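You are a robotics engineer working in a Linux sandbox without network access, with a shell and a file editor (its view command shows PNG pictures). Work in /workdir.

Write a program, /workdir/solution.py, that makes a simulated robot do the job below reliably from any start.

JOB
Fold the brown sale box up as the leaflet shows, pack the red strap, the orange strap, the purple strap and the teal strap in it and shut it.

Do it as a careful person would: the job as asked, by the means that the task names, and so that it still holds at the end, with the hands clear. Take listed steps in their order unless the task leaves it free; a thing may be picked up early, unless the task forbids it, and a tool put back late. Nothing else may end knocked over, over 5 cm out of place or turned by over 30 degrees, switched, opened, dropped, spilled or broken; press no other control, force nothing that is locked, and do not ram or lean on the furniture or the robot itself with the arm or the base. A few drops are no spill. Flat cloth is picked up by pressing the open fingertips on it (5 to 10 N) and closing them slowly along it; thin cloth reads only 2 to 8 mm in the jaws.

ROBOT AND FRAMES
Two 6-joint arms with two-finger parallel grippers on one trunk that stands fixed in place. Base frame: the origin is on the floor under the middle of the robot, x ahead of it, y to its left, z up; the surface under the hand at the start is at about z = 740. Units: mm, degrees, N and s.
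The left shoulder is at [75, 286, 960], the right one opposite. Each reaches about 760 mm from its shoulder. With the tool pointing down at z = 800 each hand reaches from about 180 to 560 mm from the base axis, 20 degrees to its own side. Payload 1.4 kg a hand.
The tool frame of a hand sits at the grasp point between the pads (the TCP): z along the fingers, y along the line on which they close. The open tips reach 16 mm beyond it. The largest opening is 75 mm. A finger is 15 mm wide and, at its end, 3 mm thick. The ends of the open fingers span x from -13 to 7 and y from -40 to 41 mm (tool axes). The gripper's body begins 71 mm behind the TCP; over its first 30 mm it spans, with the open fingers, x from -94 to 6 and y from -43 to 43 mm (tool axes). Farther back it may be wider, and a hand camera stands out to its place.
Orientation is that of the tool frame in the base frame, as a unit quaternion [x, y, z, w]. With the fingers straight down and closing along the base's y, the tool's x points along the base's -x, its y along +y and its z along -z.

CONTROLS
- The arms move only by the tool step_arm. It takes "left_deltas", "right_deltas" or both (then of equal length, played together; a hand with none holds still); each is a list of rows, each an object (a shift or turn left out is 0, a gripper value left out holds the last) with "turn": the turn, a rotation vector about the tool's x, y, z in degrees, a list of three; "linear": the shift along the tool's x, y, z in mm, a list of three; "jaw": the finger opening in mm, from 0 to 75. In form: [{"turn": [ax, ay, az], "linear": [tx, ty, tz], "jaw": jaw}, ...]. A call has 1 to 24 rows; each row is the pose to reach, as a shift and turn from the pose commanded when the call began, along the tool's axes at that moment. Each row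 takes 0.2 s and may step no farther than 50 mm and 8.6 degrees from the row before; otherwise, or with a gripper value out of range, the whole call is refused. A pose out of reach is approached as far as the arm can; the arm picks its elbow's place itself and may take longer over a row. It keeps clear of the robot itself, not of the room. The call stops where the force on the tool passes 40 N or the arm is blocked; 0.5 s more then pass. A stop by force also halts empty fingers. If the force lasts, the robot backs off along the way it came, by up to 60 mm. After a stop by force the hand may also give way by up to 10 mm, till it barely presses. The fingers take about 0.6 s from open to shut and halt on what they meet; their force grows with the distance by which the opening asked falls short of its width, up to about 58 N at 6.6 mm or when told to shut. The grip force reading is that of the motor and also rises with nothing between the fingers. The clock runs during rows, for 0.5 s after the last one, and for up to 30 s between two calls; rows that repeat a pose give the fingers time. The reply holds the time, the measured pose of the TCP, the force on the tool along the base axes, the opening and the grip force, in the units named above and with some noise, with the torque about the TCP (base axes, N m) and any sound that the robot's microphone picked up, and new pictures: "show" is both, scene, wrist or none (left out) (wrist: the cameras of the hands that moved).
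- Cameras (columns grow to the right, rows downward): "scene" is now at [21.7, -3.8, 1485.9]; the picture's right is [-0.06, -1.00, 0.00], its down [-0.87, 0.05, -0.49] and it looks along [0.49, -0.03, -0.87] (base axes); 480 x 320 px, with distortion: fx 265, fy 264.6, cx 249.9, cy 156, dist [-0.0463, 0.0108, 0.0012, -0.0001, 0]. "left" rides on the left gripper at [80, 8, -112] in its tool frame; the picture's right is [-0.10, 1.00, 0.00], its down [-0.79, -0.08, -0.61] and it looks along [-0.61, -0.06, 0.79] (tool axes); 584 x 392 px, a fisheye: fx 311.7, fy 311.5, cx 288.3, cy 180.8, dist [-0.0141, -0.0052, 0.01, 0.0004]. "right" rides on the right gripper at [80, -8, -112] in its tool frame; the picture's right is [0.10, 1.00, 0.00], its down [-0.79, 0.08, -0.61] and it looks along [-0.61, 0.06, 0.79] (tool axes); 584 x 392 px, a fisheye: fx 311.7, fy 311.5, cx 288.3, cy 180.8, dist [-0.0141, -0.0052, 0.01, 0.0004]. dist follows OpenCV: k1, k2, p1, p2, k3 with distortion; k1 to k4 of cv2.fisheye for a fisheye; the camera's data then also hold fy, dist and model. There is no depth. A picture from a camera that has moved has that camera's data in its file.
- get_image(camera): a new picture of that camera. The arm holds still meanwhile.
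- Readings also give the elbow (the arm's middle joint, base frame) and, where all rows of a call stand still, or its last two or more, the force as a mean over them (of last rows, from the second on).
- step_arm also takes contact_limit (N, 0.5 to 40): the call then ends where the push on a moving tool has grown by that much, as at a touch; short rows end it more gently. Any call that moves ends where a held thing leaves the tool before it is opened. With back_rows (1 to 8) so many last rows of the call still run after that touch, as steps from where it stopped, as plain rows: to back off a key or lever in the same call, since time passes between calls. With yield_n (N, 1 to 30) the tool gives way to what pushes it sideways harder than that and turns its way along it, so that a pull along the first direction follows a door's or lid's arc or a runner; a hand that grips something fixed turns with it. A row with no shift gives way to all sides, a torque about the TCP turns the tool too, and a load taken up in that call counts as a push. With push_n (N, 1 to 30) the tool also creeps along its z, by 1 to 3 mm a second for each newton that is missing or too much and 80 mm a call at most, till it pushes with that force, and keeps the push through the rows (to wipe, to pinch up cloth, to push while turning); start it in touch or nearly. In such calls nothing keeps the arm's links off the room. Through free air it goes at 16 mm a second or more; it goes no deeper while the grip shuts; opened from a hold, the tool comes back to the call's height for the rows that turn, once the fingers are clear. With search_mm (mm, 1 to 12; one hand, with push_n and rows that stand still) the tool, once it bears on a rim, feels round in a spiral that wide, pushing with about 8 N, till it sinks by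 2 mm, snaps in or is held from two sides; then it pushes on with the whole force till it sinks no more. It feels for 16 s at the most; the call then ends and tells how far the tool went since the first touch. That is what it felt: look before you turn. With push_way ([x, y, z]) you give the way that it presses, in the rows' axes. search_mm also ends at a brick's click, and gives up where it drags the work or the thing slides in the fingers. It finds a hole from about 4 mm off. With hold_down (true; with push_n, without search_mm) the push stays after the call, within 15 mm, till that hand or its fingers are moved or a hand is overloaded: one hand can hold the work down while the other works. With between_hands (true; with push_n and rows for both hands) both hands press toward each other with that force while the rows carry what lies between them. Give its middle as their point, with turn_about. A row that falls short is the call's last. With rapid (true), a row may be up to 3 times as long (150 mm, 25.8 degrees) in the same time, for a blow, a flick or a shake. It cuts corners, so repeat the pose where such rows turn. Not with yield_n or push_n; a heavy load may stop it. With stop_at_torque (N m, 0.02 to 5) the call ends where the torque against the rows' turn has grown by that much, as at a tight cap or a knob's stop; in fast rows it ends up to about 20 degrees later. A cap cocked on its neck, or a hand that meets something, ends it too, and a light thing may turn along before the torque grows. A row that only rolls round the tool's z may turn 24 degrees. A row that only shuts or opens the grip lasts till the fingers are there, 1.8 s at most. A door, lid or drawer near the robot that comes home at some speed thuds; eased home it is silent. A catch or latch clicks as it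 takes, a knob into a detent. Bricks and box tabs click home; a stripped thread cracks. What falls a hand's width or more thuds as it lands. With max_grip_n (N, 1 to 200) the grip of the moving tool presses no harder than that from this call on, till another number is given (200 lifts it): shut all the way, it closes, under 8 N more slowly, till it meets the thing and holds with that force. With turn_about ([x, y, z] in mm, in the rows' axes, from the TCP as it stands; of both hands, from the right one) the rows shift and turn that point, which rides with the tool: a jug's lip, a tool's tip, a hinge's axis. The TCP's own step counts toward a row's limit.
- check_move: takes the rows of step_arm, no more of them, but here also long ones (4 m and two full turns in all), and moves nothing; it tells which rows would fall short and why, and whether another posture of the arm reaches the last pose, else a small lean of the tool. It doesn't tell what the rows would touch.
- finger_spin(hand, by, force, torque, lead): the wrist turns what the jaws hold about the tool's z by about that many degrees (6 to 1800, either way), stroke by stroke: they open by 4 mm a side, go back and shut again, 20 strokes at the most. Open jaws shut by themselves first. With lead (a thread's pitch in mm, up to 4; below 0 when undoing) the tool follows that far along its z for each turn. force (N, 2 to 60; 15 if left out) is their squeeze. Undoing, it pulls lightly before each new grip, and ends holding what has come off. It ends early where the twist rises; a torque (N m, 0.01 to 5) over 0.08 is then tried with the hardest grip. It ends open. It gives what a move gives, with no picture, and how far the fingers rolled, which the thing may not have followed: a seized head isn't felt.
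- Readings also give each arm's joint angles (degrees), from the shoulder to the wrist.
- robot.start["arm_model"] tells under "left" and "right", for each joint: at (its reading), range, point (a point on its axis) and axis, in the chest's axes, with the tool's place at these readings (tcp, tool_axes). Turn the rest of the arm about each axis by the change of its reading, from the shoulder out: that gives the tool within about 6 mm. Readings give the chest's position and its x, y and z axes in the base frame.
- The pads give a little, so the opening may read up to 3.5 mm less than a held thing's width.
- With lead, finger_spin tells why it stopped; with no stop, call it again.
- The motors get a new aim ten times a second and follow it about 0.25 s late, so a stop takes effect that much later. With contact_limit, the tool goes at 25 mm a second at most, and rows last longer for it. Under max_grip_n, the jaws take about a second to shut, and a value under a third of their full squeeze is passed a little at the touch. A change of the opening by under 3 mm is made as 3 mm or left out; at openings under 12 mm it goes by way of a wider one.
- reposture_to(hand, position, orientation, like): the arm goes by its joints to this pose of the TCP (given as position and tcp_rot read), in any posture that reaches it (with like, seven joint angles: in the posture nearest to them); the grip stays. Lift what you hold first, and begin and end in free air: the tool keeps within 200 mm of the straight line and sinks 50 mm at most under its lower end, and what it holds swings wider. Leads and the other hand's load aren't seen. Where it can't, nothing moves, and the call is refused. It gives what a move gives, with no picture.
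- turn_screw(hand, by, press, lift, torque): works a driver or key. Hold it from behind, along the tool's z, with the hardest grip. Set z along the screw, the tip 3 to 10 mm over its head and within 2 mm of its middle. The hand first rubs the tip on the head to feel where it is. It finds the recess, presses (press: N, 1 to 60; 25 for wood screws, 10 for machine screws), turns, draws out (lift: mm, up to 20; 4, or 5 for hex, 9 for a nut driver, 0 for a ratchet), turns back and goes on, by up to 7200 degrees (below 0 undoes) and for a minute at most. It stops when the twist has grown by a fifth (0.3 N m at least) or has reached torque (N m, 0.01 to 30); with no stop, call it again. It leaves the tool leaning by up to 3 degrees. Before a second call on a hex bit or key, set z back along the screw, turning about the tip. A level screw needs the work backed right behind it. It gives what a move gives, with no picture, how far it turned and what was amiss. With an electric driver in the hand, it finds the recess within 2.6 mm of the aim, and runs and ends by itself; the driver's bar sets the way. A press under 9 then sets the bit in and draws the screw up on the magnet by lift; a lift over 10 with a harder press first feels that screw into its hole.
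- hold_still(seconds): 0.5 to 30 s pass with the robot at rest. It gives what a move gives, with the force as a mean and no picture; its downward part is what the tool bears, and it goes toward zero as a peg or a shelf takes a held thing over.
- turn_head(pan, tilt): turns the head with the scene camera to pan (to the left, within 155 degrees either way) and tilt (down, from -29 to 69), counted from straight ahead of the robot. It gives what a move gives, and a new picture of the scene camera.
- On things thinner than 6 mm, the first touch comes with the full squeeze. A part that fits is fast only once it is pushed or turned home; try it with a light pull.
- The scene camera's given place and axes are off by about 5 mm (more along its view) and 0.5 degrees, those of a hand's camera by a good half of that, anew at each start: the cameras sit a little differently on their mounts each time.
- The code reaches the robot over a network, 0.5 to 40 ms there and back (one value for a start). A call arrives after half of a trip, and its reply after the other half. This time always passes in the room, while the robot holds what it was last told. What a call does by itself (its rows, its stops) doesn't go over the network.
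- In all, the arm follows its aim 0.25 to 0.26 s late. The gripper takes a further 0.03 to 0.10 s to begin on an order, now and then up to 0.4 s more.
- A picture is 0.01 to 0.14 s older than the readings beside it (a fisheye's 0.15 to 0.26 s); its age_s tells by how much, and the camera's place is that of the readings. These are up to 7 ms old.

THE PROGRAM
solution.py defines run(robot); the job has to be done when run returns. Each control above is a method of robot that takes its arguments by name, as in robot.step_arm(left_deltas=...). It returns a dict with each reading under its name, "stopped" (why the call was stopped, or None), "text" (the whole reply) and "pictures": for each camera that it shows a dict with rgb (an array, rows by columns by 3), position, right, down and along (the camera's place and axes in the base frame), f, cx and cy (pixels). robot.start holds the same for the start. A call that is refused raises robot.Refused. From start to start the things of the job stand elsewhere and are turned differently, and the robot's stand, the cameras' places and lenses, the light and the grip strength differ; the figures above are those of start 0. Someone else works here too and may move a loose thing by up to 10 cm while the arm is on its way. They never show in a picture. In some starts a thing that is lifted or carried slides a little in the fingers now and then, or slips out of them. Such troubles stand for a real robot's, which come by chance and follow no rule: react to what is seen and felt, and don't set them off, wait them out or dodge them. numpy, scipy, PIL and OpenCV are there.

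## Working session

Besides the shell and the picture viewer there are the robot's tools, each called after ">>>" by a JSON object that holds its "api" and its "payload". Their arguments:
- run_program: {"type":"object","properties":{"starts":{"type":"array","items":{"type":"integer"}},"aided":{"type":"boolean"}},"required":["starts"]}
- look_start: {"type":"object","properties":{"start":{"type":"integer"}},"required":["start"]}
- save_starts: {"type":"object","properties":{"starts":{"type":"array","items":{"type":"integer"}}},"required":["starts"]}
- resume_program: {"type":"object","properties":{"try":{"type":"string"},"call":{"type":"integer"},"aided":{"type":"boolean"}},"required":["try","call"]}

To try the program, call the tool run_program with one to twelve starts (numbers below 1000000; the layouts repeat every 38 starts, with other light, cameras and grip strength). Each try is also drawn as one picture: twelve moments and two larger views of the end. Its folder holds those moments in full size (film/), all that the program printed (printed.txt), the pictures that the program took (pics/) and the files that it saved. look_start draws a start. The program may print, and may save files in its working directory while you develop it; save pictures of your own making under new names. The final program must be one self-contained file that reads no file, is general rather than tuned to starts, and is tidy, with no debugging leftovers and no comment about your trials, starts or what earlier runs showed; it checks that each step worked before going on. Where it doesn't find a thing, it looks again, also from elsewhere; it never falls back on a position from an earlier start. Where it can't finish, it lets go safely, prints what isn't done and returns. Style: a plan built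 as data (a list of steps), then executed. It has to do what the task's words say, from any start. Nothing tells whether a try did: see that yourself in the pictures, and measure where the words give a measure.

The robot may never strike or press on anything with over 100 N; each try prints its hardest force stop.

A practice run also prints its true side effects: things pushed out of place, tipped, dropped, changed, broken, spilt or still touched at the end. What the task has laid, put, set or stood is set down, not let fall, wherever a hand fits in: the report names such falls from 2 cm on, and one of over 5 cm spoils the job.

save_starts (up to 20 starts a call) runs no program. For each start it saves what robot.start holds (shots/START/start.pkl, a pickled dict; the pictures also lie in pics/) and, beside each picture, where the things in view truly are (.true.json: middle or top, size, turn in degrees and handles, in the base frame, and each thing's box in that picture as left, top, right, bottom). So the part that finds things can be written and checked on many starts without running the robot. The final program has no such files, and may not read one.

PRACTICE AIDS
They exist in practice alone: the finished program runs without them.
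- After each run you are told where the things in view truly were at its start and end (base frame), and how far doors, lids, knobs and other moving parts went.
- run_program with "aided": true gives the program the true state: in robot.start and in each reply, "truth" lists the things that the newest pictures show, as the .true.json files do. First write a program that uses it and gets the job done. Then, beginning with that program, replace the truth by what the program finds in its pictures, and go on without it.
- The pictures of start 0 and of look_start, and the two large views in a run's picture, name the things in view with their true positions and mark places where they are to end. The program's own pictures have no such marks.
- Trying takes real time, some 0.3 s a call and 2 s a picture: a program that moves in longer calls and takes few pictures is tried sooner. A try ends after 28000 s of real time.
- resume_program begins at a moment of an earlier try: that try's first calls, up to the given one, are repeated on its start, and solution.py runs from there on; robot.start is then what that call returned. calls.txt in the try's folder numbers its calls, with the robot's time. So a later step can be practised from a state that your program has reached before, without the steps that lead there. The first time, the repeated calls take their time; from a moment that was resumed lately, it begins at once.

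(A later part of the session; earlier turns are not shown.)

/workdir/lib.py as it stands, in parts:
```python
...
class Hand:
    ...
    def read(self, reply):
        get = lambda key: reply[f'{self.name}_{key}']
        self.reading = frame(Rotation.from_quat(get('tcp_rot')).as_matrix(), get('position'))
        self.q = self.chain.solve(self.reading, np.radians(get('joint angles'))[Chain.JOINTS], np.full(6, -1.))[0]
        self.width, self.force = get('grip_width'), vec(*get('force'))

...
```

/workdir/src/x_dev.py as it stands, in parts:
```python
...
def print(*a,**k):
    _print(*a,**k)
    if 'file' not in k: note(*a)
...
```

```bash
cd /workdir && cat sh.sh lg.sh; ./lg.sh 118_start24 13 15 | cut -c1-190 | head -120; head -3 runs/118_start24/log.txt; grep "== 1 " runs/118_*/log.txt
```

```text
#!/bin/bash
# sh.sh [RUN] [FIRST LAST]: condensed log
d=$(ls -d /workdir/runs/${1:-}* | tail -1)
awk -v a="${2:-0}" -v b="${3:-${2:-99}}" '/^== /{k=$2} k>=a&&k<=b' $d/log.txt | grep -E '==|[SFTIBLEW][+-]? -?[0-9?]|!!|Troub|FAIL|strap' | sed 's/box \[[^]]*\]//; s/\[ */[/g; s/  */ /g; s/\. / /g; s/\.\]/]/g' | cut -c1-150
#!/bin/bash
# lg.sh RUN FIRST [LAST] : log of these steps
awk -v a="$2" -v b="${3:-$2}" '/^== /{k=$2} k>=a&&k<=b' /workdir/runs/$1*/log.txt | sed 's/\[ */[/g; s/  */ /g; s/\. / /g; s/\.\]/]/g' | cut -c1-150
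== 13 crease the flap | call 292 t584 
 v51 l 0.95 box [410.4 -94.1 -3.8] err [1.4 -15.1 -2.8] | off: T 89(81) I 90(98)
 301 l d[-2 2.4 -1 ] F[-2 -3 32] w74 g0 
 302 l d[-0.3 0.9 1.6] F[-5 3 28] w69 g8 FL 3
 303 l d[-2.4 -2.8 3.4] F[-5 3 30] w54 g7 FL 72
 304 l d[-0.7 -0.5 -2 ] F[4 -0 -0] w75 g0 FL 35
 v52 l 1.00/0.99 box [410.2 -94.7 -3.9] err [1.2 -17.7 -2.9] FL 34(35) | off: T 89(81) I 90(98)
 314 l d[-4.9 2 -0.5] F[-4 1 30] w75 g0 
 315 l d[-4.7 0.2 1.3] F[-3 2 30] w59 g2 FL 52
 316 l d[-7.2 -4.1 3.1] F[-4 3 30] w16 g0 box-12-1-3° FL 153
 317 l d[-7.3 -1.2 3.3] F[-3 1 30] w12 g0 box-12-1-3° FL 160
 318 l d[-2 0.1 -2.3] F[4 -1 -1] w74 g0 box-12+0-3° FL 89
 v53 l 0.97/0.98 box [399.9 -94.5 -6.2] err [2.9 -17.5 -2.2] FL 87(89) | off: T 89(81) I 90(98)
== 14 crease the far wing | call 319 t639 
 v54 l 0.88 box [395.8 -91.4 -6 ] err [-1.2 -14.4 -2 ] | off: T 89(81) I 90(98)
 326 l d[-0.5 -3.3 1.9] F[-11 2 30] w73 g0 
 327 l d[12.6 -6.3 -1.5] F[2 0 25] w60 g8 W+ 7
 328 l d[-8.5 7.7 -6.7] F[2 3 26] w40 g0 W+ 0
 v55 l 0.95/0.93 box [397 -89 -5.4] err [-0 -12 -2.4] W+ 10(0) | off: T 89(81) I 90(98)
 335 l d[2.1 -4.2 0.2] F[-12 1 31] w74 g0 
 336 l d[11.2 -8.1 -2.1] F[2 0 25] w63 g6 W+ 7
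 337 l d[-8.5 8 -6.9] F[2 1 26] w41 g0 W+ 0
 v56 l 0.81/0.83 box [397.3 -89.1 -5.2] err [0.3 -11.1 -2.2] W+ 11(0) | off: T 89(81) I 90(98)
 347 l d[-0.4 -2.9 -1.2] F[-15 4 29] w74 g0 
 348 l d[7.9 -4.7 -2.1] F[2 1 25] w66 g5 W+ 7
 349 l d[-8.5 8.4 -6.7] F[3 3 26] w40 g0 W+ 1
 v57 l 0.85/0.91 box [397.2 -89 -4.9] err [0.2 -11 -1.9] W+ 12(1) | off: T 89(81) I 90(98)
 359 l d[2.5 -3 -2.2] F[-9 1 29] w74 g0 
 360 l d[4.4 -6.8 -2.2] F[1 1 25] w71 g6 W+ 8
 361 l d[-8.6 8.7 -6.9] F[-0 2 29] w36 g0 W+ 15
 v58 l 0.81/0.81 box [395.5 -89 -3.8] err [0.5 -12 -1.8] W+ 17(15) | off: T 89(81) I 90(98)
 370 l d[2.4 -1.5 -2.9] F[1 -0 29] w75 g0 
 371 l d[2.7 -4.1 -2.6] F[0 1 25] w71 g9 
 !! stop 372 stopped in row 14 (left hand): the arm was blocked; the commanded pose is n l [459.2, 162.2, 763.6] F[1.0, -0.7, 0.8]
 375 l d[-6.2 14.2 -4.6] F[1 3 29] w35 g5 box-8-3+6° W+ 53
 376 l d[-0.2 -1.3 -1 ] F[-5 2 1] w75 g0 box-9-3+6° W+ 42
 v59 l 0.70/0.74 box [388.1 -92.3 1.9] err [2.1 -12.3 -2.1] W+ 44(42) | off: T 89(81) I 90(98)
 383 l d[-0.7 -1 -3.3] F[-1 1 30] w75 g0 
 384 l d[-1.2 -2.8 -3.3] F[-1 1 26] w59 g3 W+ 65
 385 l d[-9.1 9.1 -5.7] F[1 2 29] w19 g0 W+ 154
 386 l d[-8.2 8.1 -5.9] F[-1 3 29] w10 g0 W+ 166
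 387 l d[0.8 0.4 -1.4] F[-7 2 -2] w75 g0 W+ 90
 v60 l 0.93/0.94 box [386.4 -93.2 2.2] err [0.4 -13.2 -1.8] W+ 89(90) | off: T 89(81) I 90(98)
== 15 crease the near wing | call 388 t774 
 v61 l 0.99 box [386.7 -94.3 1.4] err [0.7 -14.3 -2.6] | off: T 89(81) I 90(98)
 !! heard: thud
 395 l d[-55.2 2.6 -44.8] F[-0 0 2] w75 g0 box-81+399-103° W+ 77 tilt92
Trouble in "crease the near wing": the fingertip does not bear on the card
 v62 s 0.00 FAIL box [386.7 -94.3 1.4] err [-40.3 -331.3 110.4] W- ?(0) | off: T 89(81) I 90(98) W+ 91(77)
 v63 s 0.30 FAIL box [859 -95 -13.6] err [432 -332 95.4] W- ?(0) | off: T 89(81) I 90(98) W+ 91(77)
 v64 l 0.00 FAIL box [859 -95 -13.6] err [432 -332 95.4] W- ?(0) | off: T 89(81) I 90(98) W+ 91(77)
 v65 l 0.00 FAIL box [859 -620 -46.6] err [432 -857 62.4] W- ?(0) | off: T 89(81) I 90(98) W+ 91(77)
 v66 l 0.00 FAIL box [859 -620 -46.6] err [432 -857 62.4] W- ?(0) | off: T 89(81) I 90(98) W+ 91(77)
 v67 l 0.11 FAIL box [859 52 -25.6] err [432 -185 83.4] W- ?(0) | off: T 89(81) I 90(98) W+ 91(77)
Trouble in "crease the near wing": the left hand does not reach that far
 v68 s 0.23 FAIL box [859 52 -25.6] err [432 -185 83.4] W- ?(0) | off: T 89(81) I 90(98) W+ 91(77)
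 v69 s 0.28 FAIL box [859 -107 -10.6] err [432 -344 98.4] W- ?(0) | off: T 89(81) I 90(98) W+ 91(77)
 v70 l 0.00 FAIL box [859 -107 -10.6] err [432 -344 98.4] W- ?(0) | off: T 89(81) I 90(98) W+ 91(77)
 v71 l 0.00 FAIL box [859 -620 -46.6] err [432 -857 62.4] W- ?(0) | off: T 89(81) I 90(98) W+ 91(77)
 v72 l 0.00 FAIL box [859 -620 -46.6] err [432 -857 62.4] W- ?(0) | off: T 89(81) I 90(98) W+ 91(77)
 v73 l 0.22 FAIL box [859 43 -22.6] err [432 -194 86.4] W- ?(0) | off: T 89(81) I 90(98) W+ 91(77)
Trouble in "crease the near wing": the left hand does not reach that far
 v74 s 0.33 FAIL box [859 43 -22.6] err [432 -194 86.4] W- ?(0) | off: T 89(81) I 90(98) W+ 91(77)
 v75 s 0.29 FAIL box [859 -107 -10.6] err [432 -344 98.4] W- ?(0) | off: T 89(81) I 90(98) W+ 91(77)
 v76 l 0.00 FAIL box [859 -107 -10.6] err [432 -344 98.4] W- ?(0) | off: T 89(81) I 90(98) W+ 91(77)
 v77 l 0.00 FAIL box [859 -620 -46.6] err [432 -857 62.4] W- ?(0) | off: T 89(81) I 90(98) W+ 91(77)
 v78 l 0.00 FAIL box [859 -620 -46.6] err [432 -857 62.4] W- ?(0) | off: T 89(81) I 90(98) W+ 91(77)
 v79 l 0.00 FAIL box [859 43 -22.6] err [432 -194 86.4] W- ?(0) | off: T 89(81) I 90(98) W+ 91(77)
Trouble in "crease the near wing": the left hand does not reach that far
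 v80 s 0.34 FAIL box [859 43 -22.6] err [432 -194 86.4] W- ?(0) | off: T 89(81) I 90(98) W+ 91(77)
 v81 s 0.28 FAIL box [859 -107 -10.6] err [432 -344 98.4] W- ?(0) | off: T 89(81) I 90(98) W+ 91(77)
 v82 l 0.00 FAIL box [859 -107 -10.6] err [432 -344 98.4] W- ?(0) | off: T 89(81) I 90(98) W+ 91(77)
 v83 l 0.00 FAIL box [859 49 -25.6] err [432 -188 83.4] W- ?(0) | off: T 89(81) I 90(98) W+ 91(77)
 v84 l 0.05 FAIL box [859 49 -25.6] err [432 -188 83.4] W- ?(0) | off: T 89(81) I 90(98) W+ 91(77)
 v85 l 0.05 FAIL box [859 13 -25.6] err [432 -224 83.4] W- ?(0) | off: T 89(81) I 90(98) W+ 91(77)
Trouble in "crease the near wing": the left hand does not reach that far
 v86 s 0.32 FAIL box [859 13 -25.6] err [432 -224 83.4] W- ?(0) | off: T 89(81) I 90(98) W+ 91(77)
 v87 s 0.27 FAIL box [859 -107 -10.6] err [432 -344 98.4] W- ?(0) | off: T 89(81) I 90(98) W+ 91(77)
 v88 l 0.00 FAIL box [859 -107 -10.6] err [432 -344 98.4] W- ?(0) | off: T 89(81) I 90(98) W+ 91(77)
 v89 l 0.00 FAIL box [859 -620 -46.6] err [432 -857 62.4] W- ?(0) | off: T 89(81) I 90(98) W+ 91(77)
 v90 l 0.39 FAIL box [859 -620 -46.6] err [432 -857 62.4] W- ?(0) | off: T 89(81) I 90(98) W+ 91(77)
 v91 l 0.00 FAIL box [859 43 -22.6] err [432 -194 86.4] W- ?(0) | off: T 89(81) I 90(98) W+ 91(77)
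Trouble in "crease the near wing": the left hand does not reach that far
FAILED 15 crease the near wing
== 0 find the box and the straps | call 0 t0 
  v0 s 0.99 box [505.6  36.4 -10.6] err [18.6 -8.6  0.4]   
  v1 l 0.98 box [511.1  34.5 -10.8] err [ 24.1 -10.5   0.2]   
runs/118_start1/log.txt:== 1 move the straps out of the way | call 24 t45 edge 313.0 end 427.0 work [ 398. -123.    0.]
runs/118_start10/log.txt:== 1 move the straps out of the way | call 29 t53 edge 292.0 end 425.0 work [397.  25.   0.]
runs/118_start12/log.txt:== 1 move the straps out of the way | call 27 t51 edge 349.0 end 425.0 work [ 420. -125.    0.]
runs/118_start24/log.txt:== 1 move the straps out of the way | call 24 t45 edge 355.0 end 499.0 work [420. -90.   0.]
runs/118_start3/log.txt:== 1 move the straps out of the way | call 26 t46 edge 196.0 end 487.0 work [397. -90.   0.]
runs/118_start35/log.txt:== 1 move the straps out of the way | call 29 t52 edge 199.0 end 425.0 work [ 397. -125.    0.]
```

View /workdir/runs/118_start24/film.png

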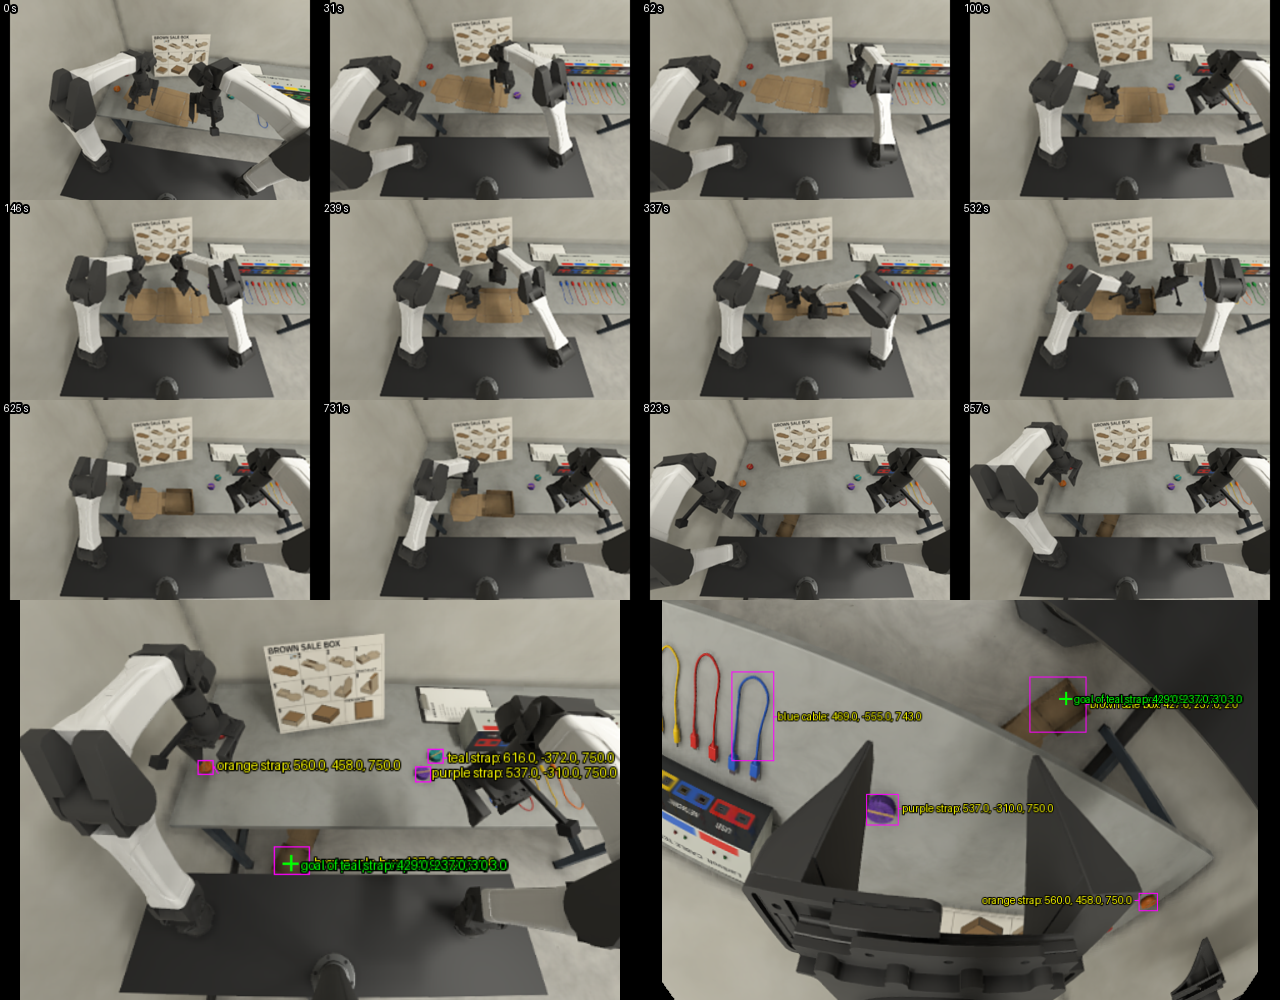

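```bash
cd /workdir && ./lg.sh 118_start12 2 3 | head -75
```

```text
== 2 slide the blank within reach | call 41 t75 
 v7 r 0.95 box [492.1 -54.2 11 ] err [-0.9 0.8 -1 ] 
 v8 l 0.98 box [492 -55 11] err [-1 -0 -1] 
 v9 r 0.95 box [421.3 -126.7 -1.1] err [-1.7 -0.7 -0.1] 
 v10 l 0.93 box [423.4 -125.9 -1 ] err [0.4 0.1 -0 ] 
== 3 fold the far side up | call 51 t94 
 v11 l 1.00 box [421.6 -129.5 -1.3] err [-1.4 -3.5 -0.3] 
 58 l d[-1.3 4 -3.2] F[2 -0 17] w75 g0 
 v12 r 1.00 box [421.2 -129 -0.9] err [-1.8 -3 0.1] 
 64 r d[-3.1 1.4 -2.9] F[-9 -2 28] w74 g0 
 65 r d[3.7 3.5 -4.3] F[3 1 24] w63 g10 S+ 5
 66 r d[-10 -2.5 -9.4] F[4 -0 24] w47 g0 S+ 15
 67 r d[-0.2 0.1 0.9] F[-6 -2 -0] w75 g0 S+ 17
 v13 r 0.98/0.99 box [421.2 -131.2 -1.2] err [-1.8 -5.2 -0.2] S+ 18(17) 
 76 r d[-4.7 0.8 -4.8] F[-2 -1 27] w75 g0 
 77 r d[-4.3 1 -4 ] F[4 1 24] w72 g14 
 78 r d[-9.4 -1.9 -8.9] F[4 -0 26] w51 g8 S+ 87
 79 r d[-0.3 0.6 -0.7] F[-6 -2 -1] w75 g0 S+ 42
 v14 r 1.00/1.00 box [422 -130.9 -1.3] err [-1 -4.9 -0.3] S+ 44(42) 
 87 r d[1.3 3.4 -5 ] F[-2 -1 27] w75 g0 
 88 r d[1.4 3.7 -4.3] F[2 1 24] w60 g2 S+ 49
 !! stop 89 stopped in row 14 (right hand): the held thing left the tool; the commanded
 !! stop 90 stopped (right hand): the held thing left the tool; the commanded pose is n
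 92 r d[13.5 1 15.1] F[1 -1 0] w15 g0 box-5+0+0° S+ 116
 93 r d[17.1 2.1 18.4] F[-0 0 -1] w16 g3 box-5+0+0° S+ 112
 94 r d[17.4 22.5 201.6] F[-3 -2 -2] w75 g0 box-5+0+0° S+ 72
 v15 r 0.95/0.97 box [422.2 -130 -2 ] err [4.2 -4 -1 ] S+ 73(72) 
 98 r d[33.9 30.4 158.8] F[-1 0 1] w0 g3 
 99 r d[29.6 38.5 91.2] F[-4 -2 1] w0 g3 
 v16 r 0.97/0.99 box [421.3 -129.7 -1.8] err [3.3 -3.7 -0.8] S+ 74(72) FE+ ?(-0) BE+ -2(-0) 
 104 r d[35.2 31.1 159.3] F[-1 -1 1] w0 g28 
 105 r d[25.9 40.1 78.9] F[-3 -2 0] w0 g29 
 v17 r 0.97/1.00 box [420.9 -130 -1.7] err [2.9 -4 -0.7] S+ 74(72) FE+ ?(-0) BE+ -1(-0) 
 110 r d[34 29.5 156.1] F[-1 -1 1] w0 g24 
 111 r d[26 39 76.4] F[-1 -1 0] w0 g25 
 v18 r 0.97/1.00 box [420.7 -129.6 -1.7] err [2.7 -3.6 -0.7] S+ 74(72) FE+ ?(-0) BE+ -4(-0) 
 116 r d[34.6 30.6 157.4] F[-0 -0 1] w0 g31 
 117 r d[28.4 40.2 75.9] F[-3 -2 -0] w0 g31 
 v19 r 0.97/1.00 box [420.5 -129.9 -1.7] err [2.5 -3.9 -0.7] S+ 74(72) FE+ ?(-0) BE+ -2(-0) 
 122 r d[34.8 29.5 156.7] F[-2 1 1] w0 g31 
 123 r d[27.4 39.4 77.3] F[-4 -2 -0] w0 g31 
 v20 r 0.97/1.00 box [420.1 -130 -1.7] err [2.1 -4 -0.7] S+ 74(72) FE+ ?(-0) BE+ -2(-0) 
 128 r d[34.4 30.3 157.7] F[-1 -1 1] w0 g29 
 129 r d[25.4 40.3 74.9] F[-4 -1 0] w0 g29 
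 v21 r 0.97/1.00 box [419 -130.2 -1.8] err [1 -4.2 -0.8] S+ 73(72) FE+ ?(-0) BE+ -2(-0) 
 134 r d[33.5 28.5 152.4] F[-3 -2 -0] w0 g41 
 135 r d[28.5 39.6 76.2] F[-3 -2 1] w0 g41 
 v22 r 0.97/1.00 box [420.2 -130.2 -1.7] err [2.2 -4.2 -0.7] S+ 74(72) FE+ ?(-0) BE+ -2(-0) 
 140 r d[34 29.9 154.3] F[-2 -1 -1] w0 g26 
 141 r d[25.9 39.8 75.8] F[-3 -2 -0] w0 g26 
 v23 r 0.97/1.00 box [420.1 -129.7 -1.7] err [2.1 -3.7 -0.7] S+ 74(72) FE+ ?(-0) BE+ -1(-0) 
 146 r d[35.9 30.5 155.9] F[-1 -1 0] w0 g31 
 147 r d[25 38.7 74.5] F[-3 -1 0] w0 g31 
Trouble in "fold the far side up": the side+ panel does not stay up
 v24 s 0.97/0.98 box [417.6 -128.7 -1.4] err [-0.4 -2.7 -0.4] S+ 76(72) FE+ -2(-0) BE+ -6(-0) 
 v25 l 0.97 box [416.2 -129.6 -1.5] err [-1.8 -3.6 -0.5] 
 159 l d[-1.6 4.1 -2.9] F[-1 -0 18] w75 g0 
 v26 r 0.88/0.94 box [419.3 -129.5 -1.9] err [1.3 -3.5 -0.9] S+ 72(72) 
 164 r d[33.8 28.4 153.2] F[-0 1 1] w0 g32 
 165 r d[30.2 37.6 90.2] F[-2 -2 -0] w0 g31 
 v27 r 0.97/1.00 box [419.7 -129.8 -1.8] err [1.7 -3.8 -0.8] S+ 74(72) FE+ ?(-0) BE+ -2(-0) 
 170 r d[34.2 30.7 155 ] F[-1 -0 0] w0 g30 
 171 r d[24.8 39 79.1] F[-4 -1 0] w0 g30 
 v28 r 0.96/1.00 box [419.6 -129.8 -1.7] err [1.6 -3.8 -0.7] S+ 74(72) FE+ ?(-0) BE+ -3(-0) 
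 176 r d[33.6 30.6 157.1] F[-1 -2 0] w0 g2 
 177 r d[25.4 40 75.7] F[-3 -2 -1] w0 g2 
 v29 r 0.97/1.00 box [419.1 -129.6 -1.8] err [1.1 -3.6 -0.8] S+ 74(72) FE+ ?(-0) BE+ -2(-0) 
 182 r d[34.1 29 154.6] F[-2 -1 1] w0 g26 
 183 r d[26.8 40.1 74.3] F[-3 -2 -0] w0 g26 
 v30 r 0.97/1.00 box [419.2 -129.5 -1.8] err [1.2 -3.5 -0.8] S+ 74(72) FE+ ?(-0) BE+ -3(-0) 
 188 r d[36.2 31.3 158.2] F[-0 -1 2] w0 g41 
 189 r d[27.2 40.4 74.2] F[-3 -0 0] w0 g41 
 v31 r 0.97/1.00 box [418.9 -129.7 -1.8] err [0.9 -3.7 -0.8] S+ 74(72) FE+ ?(-0) BE+ -2(-0) 
 194 r d[33.9 30.9 157.4] F[0 -0 2] w0 g24 
 195 r d[27.1 38.9 74.8] F[-3 -1 -0] w0 g24 
```

```bash
cd /workdir && ./lg.sh 118_start10 13 15 | head -130
```

```text
== 13 crease the flap | call 292 t606 
 v44 r 0.99 box [385.8 19.4 -0.5] err [-11.2 -10.6 -1.5] 
 301 r d[-4.5 3.8 -4.5] F[-0 -2 28] w74 g0 
 302 r d[-3.1 7.1 -2.6] F[0 2 23] w62 g11 FL 6
 303 r d[1.3 6.2 -2.5] F[-1 7 25] w42 g7 FL 57
 304 r d[0.6 1.1 1.5] F[-3 -2 -0] w75 g0 FL 25
 v45 r 1.00/0.99 box [385.3 23.5 -0.4] err [-11.7 -8.5 -1.4] FL 23(25) 
 312 r d[1.1 0.2 -4.9] F[1 0 26] w75 g0 
 313 r d[2.7 1.3 -4.3] F[-0 2 28] w67 g13 
 314 r d[1.9 -2.3 -3.3] F[-1 4 26] w25 g0 FL 124
 315 r d[1.8 -1.3 -3.7] F[-0 2 27] w13 g0 FL 149
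 316 r d[1.5 0.6 0 ] F[1 -0 -2] w75 g0 FL 81
 v46 r 0.97/0.98 box [385.5 23.5 -0.4] err [-11.5 -9.5 -1.4] FL 79(81) 
 325 r d[-3.5 2.5 -5.9] F[3 -2 27] w75 g0 
 326 r d[0.7 0.3 -2.9] F[2 -1 21] w32 g0 FL 150
 327 r d[-0.3 5.4 -4.7] F[3 0 11] w32 g0 FL 172
 328 r d[-0 -1.4 1.1] F[-2 1 -1] w75 g0 box+0+9+0° FL 96
 v47 r 0.86/0.91 box [384 31.2 -0.7] err [-13 -10.8 -1.7] FL 99(96) 
== 14 crease the far wing | call 329 t687 
 v48 r 0.93 box [389 33.5 -0.4] err [-8 -8.5 -1.4] 
 335 r d[2.5 -2.1 -6.2] F[-5 -0 26] w74 g0 
 336 r d[3.6 -3.2 -6.2] F[4 -2 23] w60 g4 W+ 5
 337 r d[-10.6 -3.4 -13.2] F[7 -2 23] w43 g0 W+ 0
 v49 r 0.94/0.93 box [393.3 32.8 -0.7] err [-3.7 -9.2 -1.7] W+ 2(0) 
 342 r d[1.4 -2 -7.7] F[-5 1 26] w74 g0 
 343 r d[5.1 -2.6 -7.2] F[-1 -0 23] w41 g3 
 344 r d[-13.6 -3 -15.1] F[6 -3 24] w29 g0 
 v50 r 0.97/0.94 box [395 32.4 -1 ] err [-3 -8.6 -1 ] W+ 1(0) 
 351 r d[0.5 -1.3 -7.1] F[-2 -2 26] w74 g0 
 352 r d[5.8 -2.1 -7.4] F[0 -0 22] w39 g0 
 353 r d[-13.6 -3 -15.1] F[5 -3 26] w29 g0 
 v51 r 0.99/0.94 box [394.8 32.2 -1.3] err [-3.2 -8.8 -1.3] W+ -2(0) 
 359 r d[0.4 -1.3 -7.8] F[-7 1 27] w74 g0 
 360 r d[5.8 -0.6 -7.4] F[2 -1 22] w40 g0 
 361 r d[-13.9 -3.9 -15.4] F[5 -2 24] w29 g0 
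 v52 r 0.98/0.95 box [395.5 32 -1.4] err [-3.5 -9 -1.4] W+ -1(0) 
 367 r d[-0.6 -1.6 -7.6] F[-3 -0 26] w74 g0 
 368 r d[7 -0.7 -7.7] F[-1 -0 22] w41 g0 
 369 r d[-13.3 -3.2 -15.7] F[5 -3 24] w30 g0 
 v53 r 0.98/0.95 box [396.4 32.1 -1.7] err [-3.6 -8.9 -1.7] W+ -2(1) 
 376 r d[1.2 -1.9 -8.3] F[-4 -0 25] w74 g0 
 377 r d[3.9 -2.6 -8.2] F[4 -1 22] w57 g5 W+ 5
 378 r d[-12 -3.4 -15.6] F[7 -3 24] w40 g0 W+ 0
 v54 r 0.97/0.94 box [396 31.6 -1.9] err [-4 -9.4 -0.9] W+ 0(0) 
 384 r d[0.8 -1 -8 ] F[-5 0 26] w74 g0 
 385 r d[7.6 -1.8 -7.8] F[4 0 19] w54 g12 W+ 5
 386 r d[-13.5 -3.9 -15.4] F[4 -2 25] w39 g0 W+ 0
 v55 r 0.98/0.94 box [396 31.5 -2.3] err [-4 -9.5 -1.3] W+ -2(0) 
 392 r d[0.8 -1.6 -8.1] F[-3 -0 26] w74 g0 
 393 r d[1 -2.5 -8.1] F[4 -1 22] w61 g5 W+ 5
 394 r d[-12.1 -3.1 -15.5] F[6 -3 23] w44 g0 W+ 0
 v56 r 0.97/0.94 box [393.8 31.7 -2.6] err [-5.2 -8.3 -1.6] W+ -1(0) 
 399 r d[1.2 -1.1 -8.5] F[-7 1 27] w74 g0 
 400 r d[6.9 -2.9 -7.3] F[4 -2 22] w58 g12 W+ 7
 401 r d[-11.7 -2.8 -15 ] F[6 -1 22] w39 g0 
 v57 r 0.98/0.95 box [393.5 31.9 -3.2] err [-4.5 -9.1 -1.2] W+ 3(6) 
 406 r d[-1.4 -1 -7.4] F[-4 -0 25] w74 g0 
 407 r d[3.4 -2.5 -7.8] F[4 -1 22] w59 g11 W+ 15
 408 r d[-10.2 -3.1 -15.2] F[5 -2 23] w41 g3 box-7+2-1° W+ 61
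 409 r d[-1 0.1 -2.2] F[-5 2 -1] w75 g0 box-8+2-1° W+ 28
 v58 r 0.98/0.95 box [385.2 34 -4.6] err [-4.8 -9 -1.6] W+ 28(28) 
 416 r d[-1.5 -2.1 -8.2] F[1 -0 25] w75 g0 
 417 r d[-0.5 -2 -7.1] F[3 -0 21] w63 g13 
 418 r d[-11.2 -2.7 -14.2] F[5 -2 23] w20 g0 W+ 130
 419 r d[-9.7 -1.7 -13.7] F[3 -1 24] w13 g0 W+ 146
 420 r d[0.9 -0.6 -1.3] F[-5 2 1] w75 g0 W+ 79
 v59 r 0.98/0.95 box [381.3 34.3 -4.8] err [-7.7 -8.7 -1.8] W+ 77(79) 
 430 r d[-1.6 -1.1 -6.8] F[3 -1 26] w75 g0 
 431 r d[-4.6 -0.8 -6.6] F[-0 -0 21] w30 g0 W+ 149
 432 r d[-0.7 0.1 -7.9] F[-0 -0 11] w31 g1 W+ 172
 433 r d[-0.2 -0.6 -0.9] F[2 -1 -1] w75 g0 box-6+1-3° W+ 96
Trouble in "crease the far wing": the wing+ panel does not stay up
 v60 s 0.98/0.98 box [375 36 -7] err [-8 -8 -1] W+ 98(96) 
 v61 r 0.99/0.98 box [373.5 36.9 -7 ] err [-9.5 -7.1 -1 ] W+ 95(96) 
== 15 crease the near wing | call 439 t938 
 !! right hand OOR: row 13 (row 13: the arm would meet the robot's body; short by 3.0 mm and 0.0 degrees)
Trouble in "crease the near wing": right hand out of reach, approached as far as the arm can: row 13 (row 13: the arm would meet the robot's body; sho
 v62 s 0.98 box [374.7 35.9 -7.1] err [-8.3 -8.1 -1.1] 
 !! right hand OOR: row 13 (row 13: the arm would meet the robot's body; short by 15.0 mm and 4.0 degrees)
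Trouble in "crease the near wing": right hand out of reach, approached as far as the arm can: row 13 (row 13: the arm would meet the robot's body; sho
 v63 s 0.98 box [374.7 35.8 -7.1] err [-8.3 -8.2 -1.1] 
 !! right hand OOR: row 13 (row 13: the arm would meet the robot's body; short by 13.0 mm and 3.0 degrees)
Trouble in "crease the near wing": right hand out of reach, approached as far as the arm can: row 13 (row 13: the arm would meet the robot's body; sho
 v64 s 0.98 box [374.6 35.9 -7 ] err [-8.4 -8.1 -1 ] 
 !! right hand OOR: row 13 (row 13: the arm would meet the robot's body; short by 14.0 mm and 4.0 degrees)
Trouble in "crease the near wing": right hand out of reach, approached as far as the arm can: row 13 (row 13: the arm would meet the robot's body; sho
 v65 s 0.98 box [374.7 35.6 -7.1] err [-8.3 -8.4 -1.1] 
 !! right hand OOR: row 13 (row 13: the arm would meet the robot's body; short by 13.0 mm and 3.0 degrees)
Trouble in "crease the near wing": right hand out of reach, approached as far as the arm can: row 13 (row 13: the arm would meet the robot's body; sho
 v66 s 0.98 box [374.7 35.7 -7.1] err [-8.3 -8.3 -1.1] 
 !! right hand OOR: row 13 (row 13: the arm would meet the robot's body; short by 14.0 mm and 4.0 degrees)
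Trouble in "crease the near wing": right hand out of reach, approached as far as the arm can: row 13 (row 13: the arm would meet the robot's body; sho
FAILED 15 crease the near wing
```

```bash
cd /workdir && cat > pst.py <<'E'
import re,glob,sys,numpy as np
rows=[]
for f in sorted(glob.glob('runs/11[3-9]_start*/log.txt')+glob.glob('runs/1[2-9]?_start*/log.txt')):
    L=open(f).read().split('\n'); step=None; ang={}
    for i,l in enumerate(L):
        m=re.match(r'== (\d+)',l)
        if m: step=int(m[1]); cur=0; continue
        key={3:'S+',4:'S-',13:'FL',14:'W+',15:'W-'}.get(step)
        if not key: continue
        def P(l):
            m=re.match(r'\s+\d+ (\w) d\[(.*?)\] F\[(.*?)\] w(\d+) g(-?\d+)(.*)',l)
            if not m: return None
            a=re.search(re.escape(key)+r' (-?\d+)',m[6])
            return np.array(m[2].split(),float),np.array(m[3].split(),float),int(m[4]),int(m[5]),a and int(a[1])
        p=P(l)
        if p and cur<4 and p[2]>=73 and p[1][2]>20 and i+2<len(L):
            nx=[q for q in map(P,L[i+1:i+5]) if q][:2]
            if len(nx)==2 and nx[0][2]<73:
                ax,sg={3:(0,1),4:(0,-1),13:(1,1),14:(0,1),15:(0,-1)}[step]
                a1=nx[0][4] or 0; a2=nx[1][4] if nx[1][4] is not None else a1
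                rows.append((key,f[5:16],sg*p[0][ax],p[0][2],sg*p[1][ax],sg*(nx[0][0][ax]-p[0][ax]),nx[0][2],nx[0][3],a1,a2))
        if p and p[4] is not None: cur=p[4]
for r in sorted(rows,key=lambda r:(r[0],r[-1])): print('%s %-11s out%5.1f z%5.1f Fout%4.0f slide%5.1f w%d g%2d a1 %2d a2 %d'%r)
E
python3 pst.py
```

```text
FL 118_start10 out  3.8 z -4.5 Fout  -2 slide  3.3 w62 g11 a1  6 a2 57
FL 118_start1/ out  3.3 z -2.6 Fout  -4 slide -2.2 w69 g 8 a1  3 a2 65
FL 117_start11 out  4.7 z -3.9 Fout  -4 slide -2.2 w68 g 8 a1  4 a2 70
FL 118_start24 out  2.4 z -1.0 Fout  -3 slide -1.5 w69 g 8 a1  3 a2 72
FL 116_start17 out  4.0 z -5.1 Fout  -5 slide -2.4 w67 g 9 a1  3 a2 73
FL 117_start17 out  4.4 z -3.7 Fout  -4 slide -1.9 w66 g11 a1  4 a2 73
FL 118_start35 out  4.6 z -5.9 Fout  -4 slide -2.4 w67 g 7 a1  4 a2 75
FL 116_start23 out  3.9 z -5.1 Fout  -4 slide -2.7 w68 g 5 a1  5 a2 76
FL 117_start21 out  3.7 z -1.4 Fout  -3 slide -2.2 w68 g 6 a1  3 a2 76
FL 118_start3/ out  4.6 z -6.2 Fout  -5 slide -3.0 w68 g10 a1  4 a2 76
FL 116_start35 out  2.2 z -6.2 Fout  -4 slide -2.2 w70 g 9 a1  4 a2 77
FL 117_start24 out  3.2 z -1.5 Fout  -5 slide -1.4 w69 g 9 a1  4 a2 77
FL 116_start21 out  3.3 z -1.6 Fout  -4 slide -2.0 w68 g 4 a1  4 a2 78
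FL 117_start20 out  3.6 z -2.8 Fout  -5 slide -2.5 w68 g 6 a1  4 a2 78
S+ 113_start20 out  0.8 z -0.2 Fout -10 slide 11.8 w42 g 1 a1  0 a2 0
S+ 113_start31 out  1.5 z -1.4 Fout  -7 slide  4.9 w61 g 9 a1  5 a2 0
S+ 116_start21 out  0.6 z -2.4 Fout  -6 slide  2.9 w64 g 6 a1  5 a2 0
S+ 117_start20 out  2.9 z -0.2 Fout  -7 slide  9.3 w41 g 1 a1  0 a2 0
S+ 113_start35 out  1.9 z -1.5 Fout  -8 slide  4.9 w62 g 8 a1  6 a2 1
S+ 113_start20 out  0.0 z  0.1 Fout  -9 slide  4.7 w64 g10 a1  5 a2 2
S+ 116_start23 out  0.8 z -3.6 Fout -11 slide  2.8 w66 g 4 a1  6 a2 6
S+ 116_start35 out  1.3 z -2.9 Fout -10 slide  3.2 w65 g 7 a1  6 a2 8
S+ 116_start24 out -5.5 z -7.8 Fout  -4 slide -0.5 w69 g10 a1  3 a2 11
S+ 113_start23 out  0.2 z -2.9 Fout  -4 slide -1.6 w70 g 6 a1  4 a2 14
S+ 117_start11 out  1.5 z -2.4 Fout -11 slide  4.6 w62 g 7 a1  5 a2 15
S+ 118_start12 out -3.1 z -2.9 Fout  -9 slide  6.8 w63 g10 a1  5 a2 15
S+ 116_start21 out  1.0 z -2.9 Fout  -5 slide  3.1 w63 g 8 a1  5 a2 17
S+ 113_start31 out  1.0 z -1.7 Fout  -9 slide  5.9 w60 g 8 a1  5 a2 18
S+ 117_start20 out  2.5 z -0.5 Fout  -7 slide  2.7 w64 g 6 a1  5 a2 21
S+ 117_start24 out  2.8 z -6.7 Fout  -7 slide  2.9 w62 g 6 a1  5 a2 21
S+ 118_start10 out -1.7 z -3.8 Fout  -6 slide  3.7 w66 g 4 a1  5 a2 24
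S+ 118_start1/ out  0.0 z -1.1 Fout  -4 slide  5.7 w63 g 4 a1  5 a2 58
S+ 118_start3/ out  4.0 z -2.7 Fout  -9 slide  2.9 w63 g 6 a1  5 a2 58
S+ 113_start21 out -1.4 z -1.8 Fout  -8 slide  4.7 w65 g 7 a1  5 a2 60
S+ 117_start17 out  1.9 z -3.0 Fout  -7 slide  2.6 w65 g 6 a1  5 a2 60
S+ 118_start24 out -2.7 z -5.6 Fout  -3 slide  6.1 w65 g 6 a1  5 a2 60
S+ 118_start35 out  2.1 z -2.5 Fout  -9 slide  2.7 w64 g 6 a1  6 a2 60
S+ 113_start20 out  1.7 z -1.4 Fout  -8 slide  2.6 w64 g 5 a1  7 a2 61
S+ 113_start24 out -2.9 z -6.3 Fout  -6 slide -0.9 w66 g 6 a1  3 a2 61
S+ 116_start17 out  1.2 z -2.9 Fout  -6 slide  3.2 w65 g 5 a1  5 a2 61
S+ 117_start21 out -0.2 z -3.2 Fout  -8 slide  2.8 w65 g 7 a1  5 a2 61
S+ 113_start35 out  0.7 z -1.4 Fout  -7 slide  3.2 w65 g 6 a1  7 a2 62
S- 116_start23 out  5.5 z -4.8 Fout   1 slide -3.3 w69 g 7 a1  7 a2 0
S- 118_start10 out  6.0 z -6.9 Fout   1 slide -3.6 w70 g 9 a1  7 a2 0
S- 118_start10 out  6.3 z -7.0 Fout   1 slide -3.3 w71 g 7 a1  5 a2 5
S- 118_start3/ out 10.5 z -4.6 Fout  -4 slide -3.3 w66 g11 a1  5 a2 11
S- 113_start24 out  9.1 z -8.2 Fout  -0 slide -3.0 w67 g 6 a1  6 a2 48
S- 113_start35 out  7.4 z -3.5 Fout  -6 slide -1.0 w66 g 6 a1  5 a2 51
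S- 116_start35 out 10.9 z -4.8 Fout  -5 slide -4.2 w65 g 7 a1  4 a2 51
S- 117_start24 out  9.0 z -6.5 Fout  -1 slide -3.7 w67 g10 a1  7 a2 51
S- 113_start23 out  7.7 z -6.0 Fout  -1 slide -4.9 w70 g 9 a1  6 a2 53
S- 116_start21 out  8.4 z -6.5 Fout  -0 slide -4.6 w69 g 6 a1  4 a2 53
S- 117_start21 out  9.8 z -5.7 Fout  -2 slide -4.6 w67 g 7 a1  5 a2 53
S- 113_start20 out  5.8 z -3.3 Fout   1 slide -2.6 w69 g 6 a1  5 a2 54
S- 113_start21 out  7.6 z -5.4 Fout  -0 slide -4.6 w70 g 7 a1  5 a2 54
S- 116_start23 out  6.7 z -5.7 Fout   0 slide -3.2 w69 g 6 a1  5 a2 54
S- 117_start17 out  6.3 z -3.2 Fout  -2 slide -4.3 w70 g 4 a1  4 a2 54
S- 117_start11 out  7.4 z -6.3 Fout  -1 slide -5.1 w71 g 7 a1  5 a2 55
S- 117_start20 out  5.6 z -3.0 Fout   0 slide -2.1 w70 g 6 a1  6 a2 55
S- 118_start35 out  7.4 z -3.2 Fout  -6 slide  1.7 w64 g 5 a1  5 a2 55
S- 113_start31 out  5.9 z -4.4 Fout   0 slide -3.6 w72 g 8 a1  6 a2 56
S- 118_start24 out 10.8 z -7.2 Fout   0 slide -4.5 w67 g 6 a1  6 a2 57
S- 116_start17 out  5.7 z -4.9 Fout  -1 slide -4.5 w71 g 5 a1  4 a2 60
S- 118_start1/ out  6.5 z -4.8 Fout   1 slide -3.8 w70 g 6 a1  5 a2 60
W+ 116_start23 out  0.6 z -7.3 Fout  -6 slide  4.6 w41 g 1 a1  0 a2 0
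W+ 117_start11 out  2.8 z -2.9 Fout  -3 slide  2.2 w66 g 7 a1  6 a2 0
W+ 117_start24 out  0.9 z  0.8 Fout  -8 slide  8.7 w62 g 9 a1  6 a2 0
W+ 117_start24 out  0.7 z  0.3 Fout -10 slide  8.7 w65 g 5 a1  6 a2 0
W+ 117_start24 out  1.3 z -0.1 Fout  -7 slide  7.6 w65 g 5 a1  7 a2 0
W+ 117_start24 out  0.5 z  0.6 Fout  -9 slide 11.1 w63 g 5 a1  8 a2 0
W+ 117_start24 out  0.6 z -1.3 Fout  -6 slide  3.5 w70 g10 a1  6 a2 0
W+ 117_start24 out -0.2 z  0.5 Fout  -6 slide  8.0 w65 g 8 a1  7 a2 0
W+ 117_start24 out  0.7 z  0.7 Fout  -9 slide  3.8 w69 g 7 a1  7 a2 0
W+ 118_start10 out  2.5 z -6.2 Fout  -5 slide  1.1 w60 g 4 a1  5 a2 0
W+ 118_start10 out  1.4 z -7.7 Fout  -5 slide  3.7 w41 g 3 a1  0 a2 0
W+ 118_start10 out  0.5 z -7.1 Fout  -2 slide  5.3 w39 g 0 a1  0 a2 0
W+ 118_start10 out  0.4 z -7.8 Fout  -7 slide  5.4 w40 g 0 a1  0 a2 0
W+ 118_start10 out -0.6 z -7.6 Fout  -3 slide  7.6 w41 g 0 a1  0 a2 0
W+ 118_start10 out  1.2 z -8.3 Fout  -4 slide  2.7 w57 g 5 a1  5 a2 0
W+ 118_start10 out  0.8 z -8.0 Fout  -5 slide  6.8 w54 g12 a1  5 a2 0
W+ 118_start10 out  0.8 z -8.1 Fout  -3 slide  0.2 w61 g 5 a1  5 a2 0
W+ 118_start24 out -0.5 z  1.9 Fout -11 slide 13.1 w60 g 8 a1  7 a2 0
W+ 118_start24 out  2.1 z  0.2 Fout -12 slide  9.1 w63 g 6 a1  7 a2 0
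W+ 118_start3/ out -1.7 z -7.0 Fout  -2 slide  0.6 w56 g 6 a1  3 a2 0
W+ 118_start3/ out -2.4 z -6.5 Fout  -2 slide  0.8 w52 g11 a1  0 a2 0
W+ 118_start3/ out -0.6 z -6.0 Fout  -4 slide -0.2 w55 g11 a1  3 a2 0
W+ 118_start3/ out -0.7 z -7.4 Fout  -4 slide  0.3 w51 g 7 a1  0 a2 0
W+ 118_start24 out -0.4 z -1.2 Fout -15 slide  8.3 w66 g 5 a1  7 a2 1
W+ 117_start24 out  0.9 z  0.4 Fout  -6 slide  8.9 w63 g19 a1  7 a2 2
W+ 117_start11 out  3.2 z -2.3 Fout  -8 slide  4.7 w62 g 6 a1  6 a2 3
W+ 117_start21 out -2.0 z -0.5 Fout  -9 slide  6.5 w65 g 6 a1  6 a2 6
W+ 116_start21 out -1.0 z -0.0 Fout  -5 slide  5.9 w65 g 7 a1  7 a2 7
W+ 118_start10 out  1.2 z -8.5 Fout  -7 slide  5.7 w58 g12 a1  7 a2 7
W+ 118_start3/ out -2.0 z -6.7 Fout  -4 slide -0.4 w55 g 6 a1  4 a2 9
W+ 118_start1/ out -8.8 z  1.1 Fout  -5 slide 18.0 w62 g 4 a1  7 a2 10
W+ 116_start23 out  1.8 z -8.1 Fout  -6 slide  0.2 w60 g 7 a1  5 a2 11
W+ 116_start35 out  0.5 z -5.9 Fout  -4 slide  3.5 w64 g 6 a1  6 a2 12
W+ 117_start20 out  1.4 z -2.3 Fout  -5 slide  3.5 w65 g 5 a1  6 a2 12
W+ 118_start35 out -3.3 z -6.4 Fout  -2 slide  3.7 w67 g 8 a1  6 a2 12
W+ 118_start24 out  2.5 z -2.2 Fout  -9 slide  1.9 w71 g 6 a1  8 a2 15
W+ 116_start17 out  0.6 z -5.0 Fout  -5 slide  4.3 w62 g 6 a1  6 a2 18
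W+ 117_start17 out -0.1 z -5.4 Fout  -3 slide  2.7 w65 g 6 a1  6 a2 19
W+ 117_start11 out  1.6 z -3.0 Fout -10 slide  1.9 w67 g 7 a1  7 a2 70
W+ 117_start24 out  2.8 z  0.1 Fout  -8 slide  7.6 w63 g 5 a1  9 a2 74
W- 117_start11 out  5.6 z -5.2 Fout   1 slide -3.6 w69 g 7 a1  5 a2 5
W- 118_start35 out  9.4 z -7.7 Fout  -2 slide -3.5 w70 g 6 a1  7 a2 7
W- 116_start35 out 11.3 z -9.7 Fout  -1 slide -3.6 w68 g10 a1  6 a2 10
W- 118_start3/ out 10.6 z -8.2 Fout  -7 slide -2.4 w70 g 7 a1  6 a2 13
W- 117_start21 out  6.9 z -5.3 Fout  -0 slide -3.7 w68 g 7 a1  5 a2 18
W- 117_start20 out  5.8 z -5.1 Fout  -0 slide -3.5 w70 g 5 a1  6 a2 26
W- 117_start24 out  8.3 z -5.1 Fout   1 slide -3.1 w67 g 6 a1  6 a2 56
W- 116_start21 out  6.7 z -5.3 Fout   1 slide -3.5 w69 g 7 a1  6 a2 59
W- 118_start1/ out  4.4 z -5.2 Fout   1 slide -2.6 w70 g 7 a1  6 a2 66
W- 116_start23 out  8.4 z -7.2 Fout  -1 slide -1.3 w68 g 6 a1  6 a2 70
W- 116_start17 out 10.4 z -8.0 Fout   1 slide -3.6 w69 g 6 a1  7 a2 72
W- 117_start17 out  9.0 z -6.1 Fout   0 slide -2.9 w68 g 7 a1  6 a2 77
```

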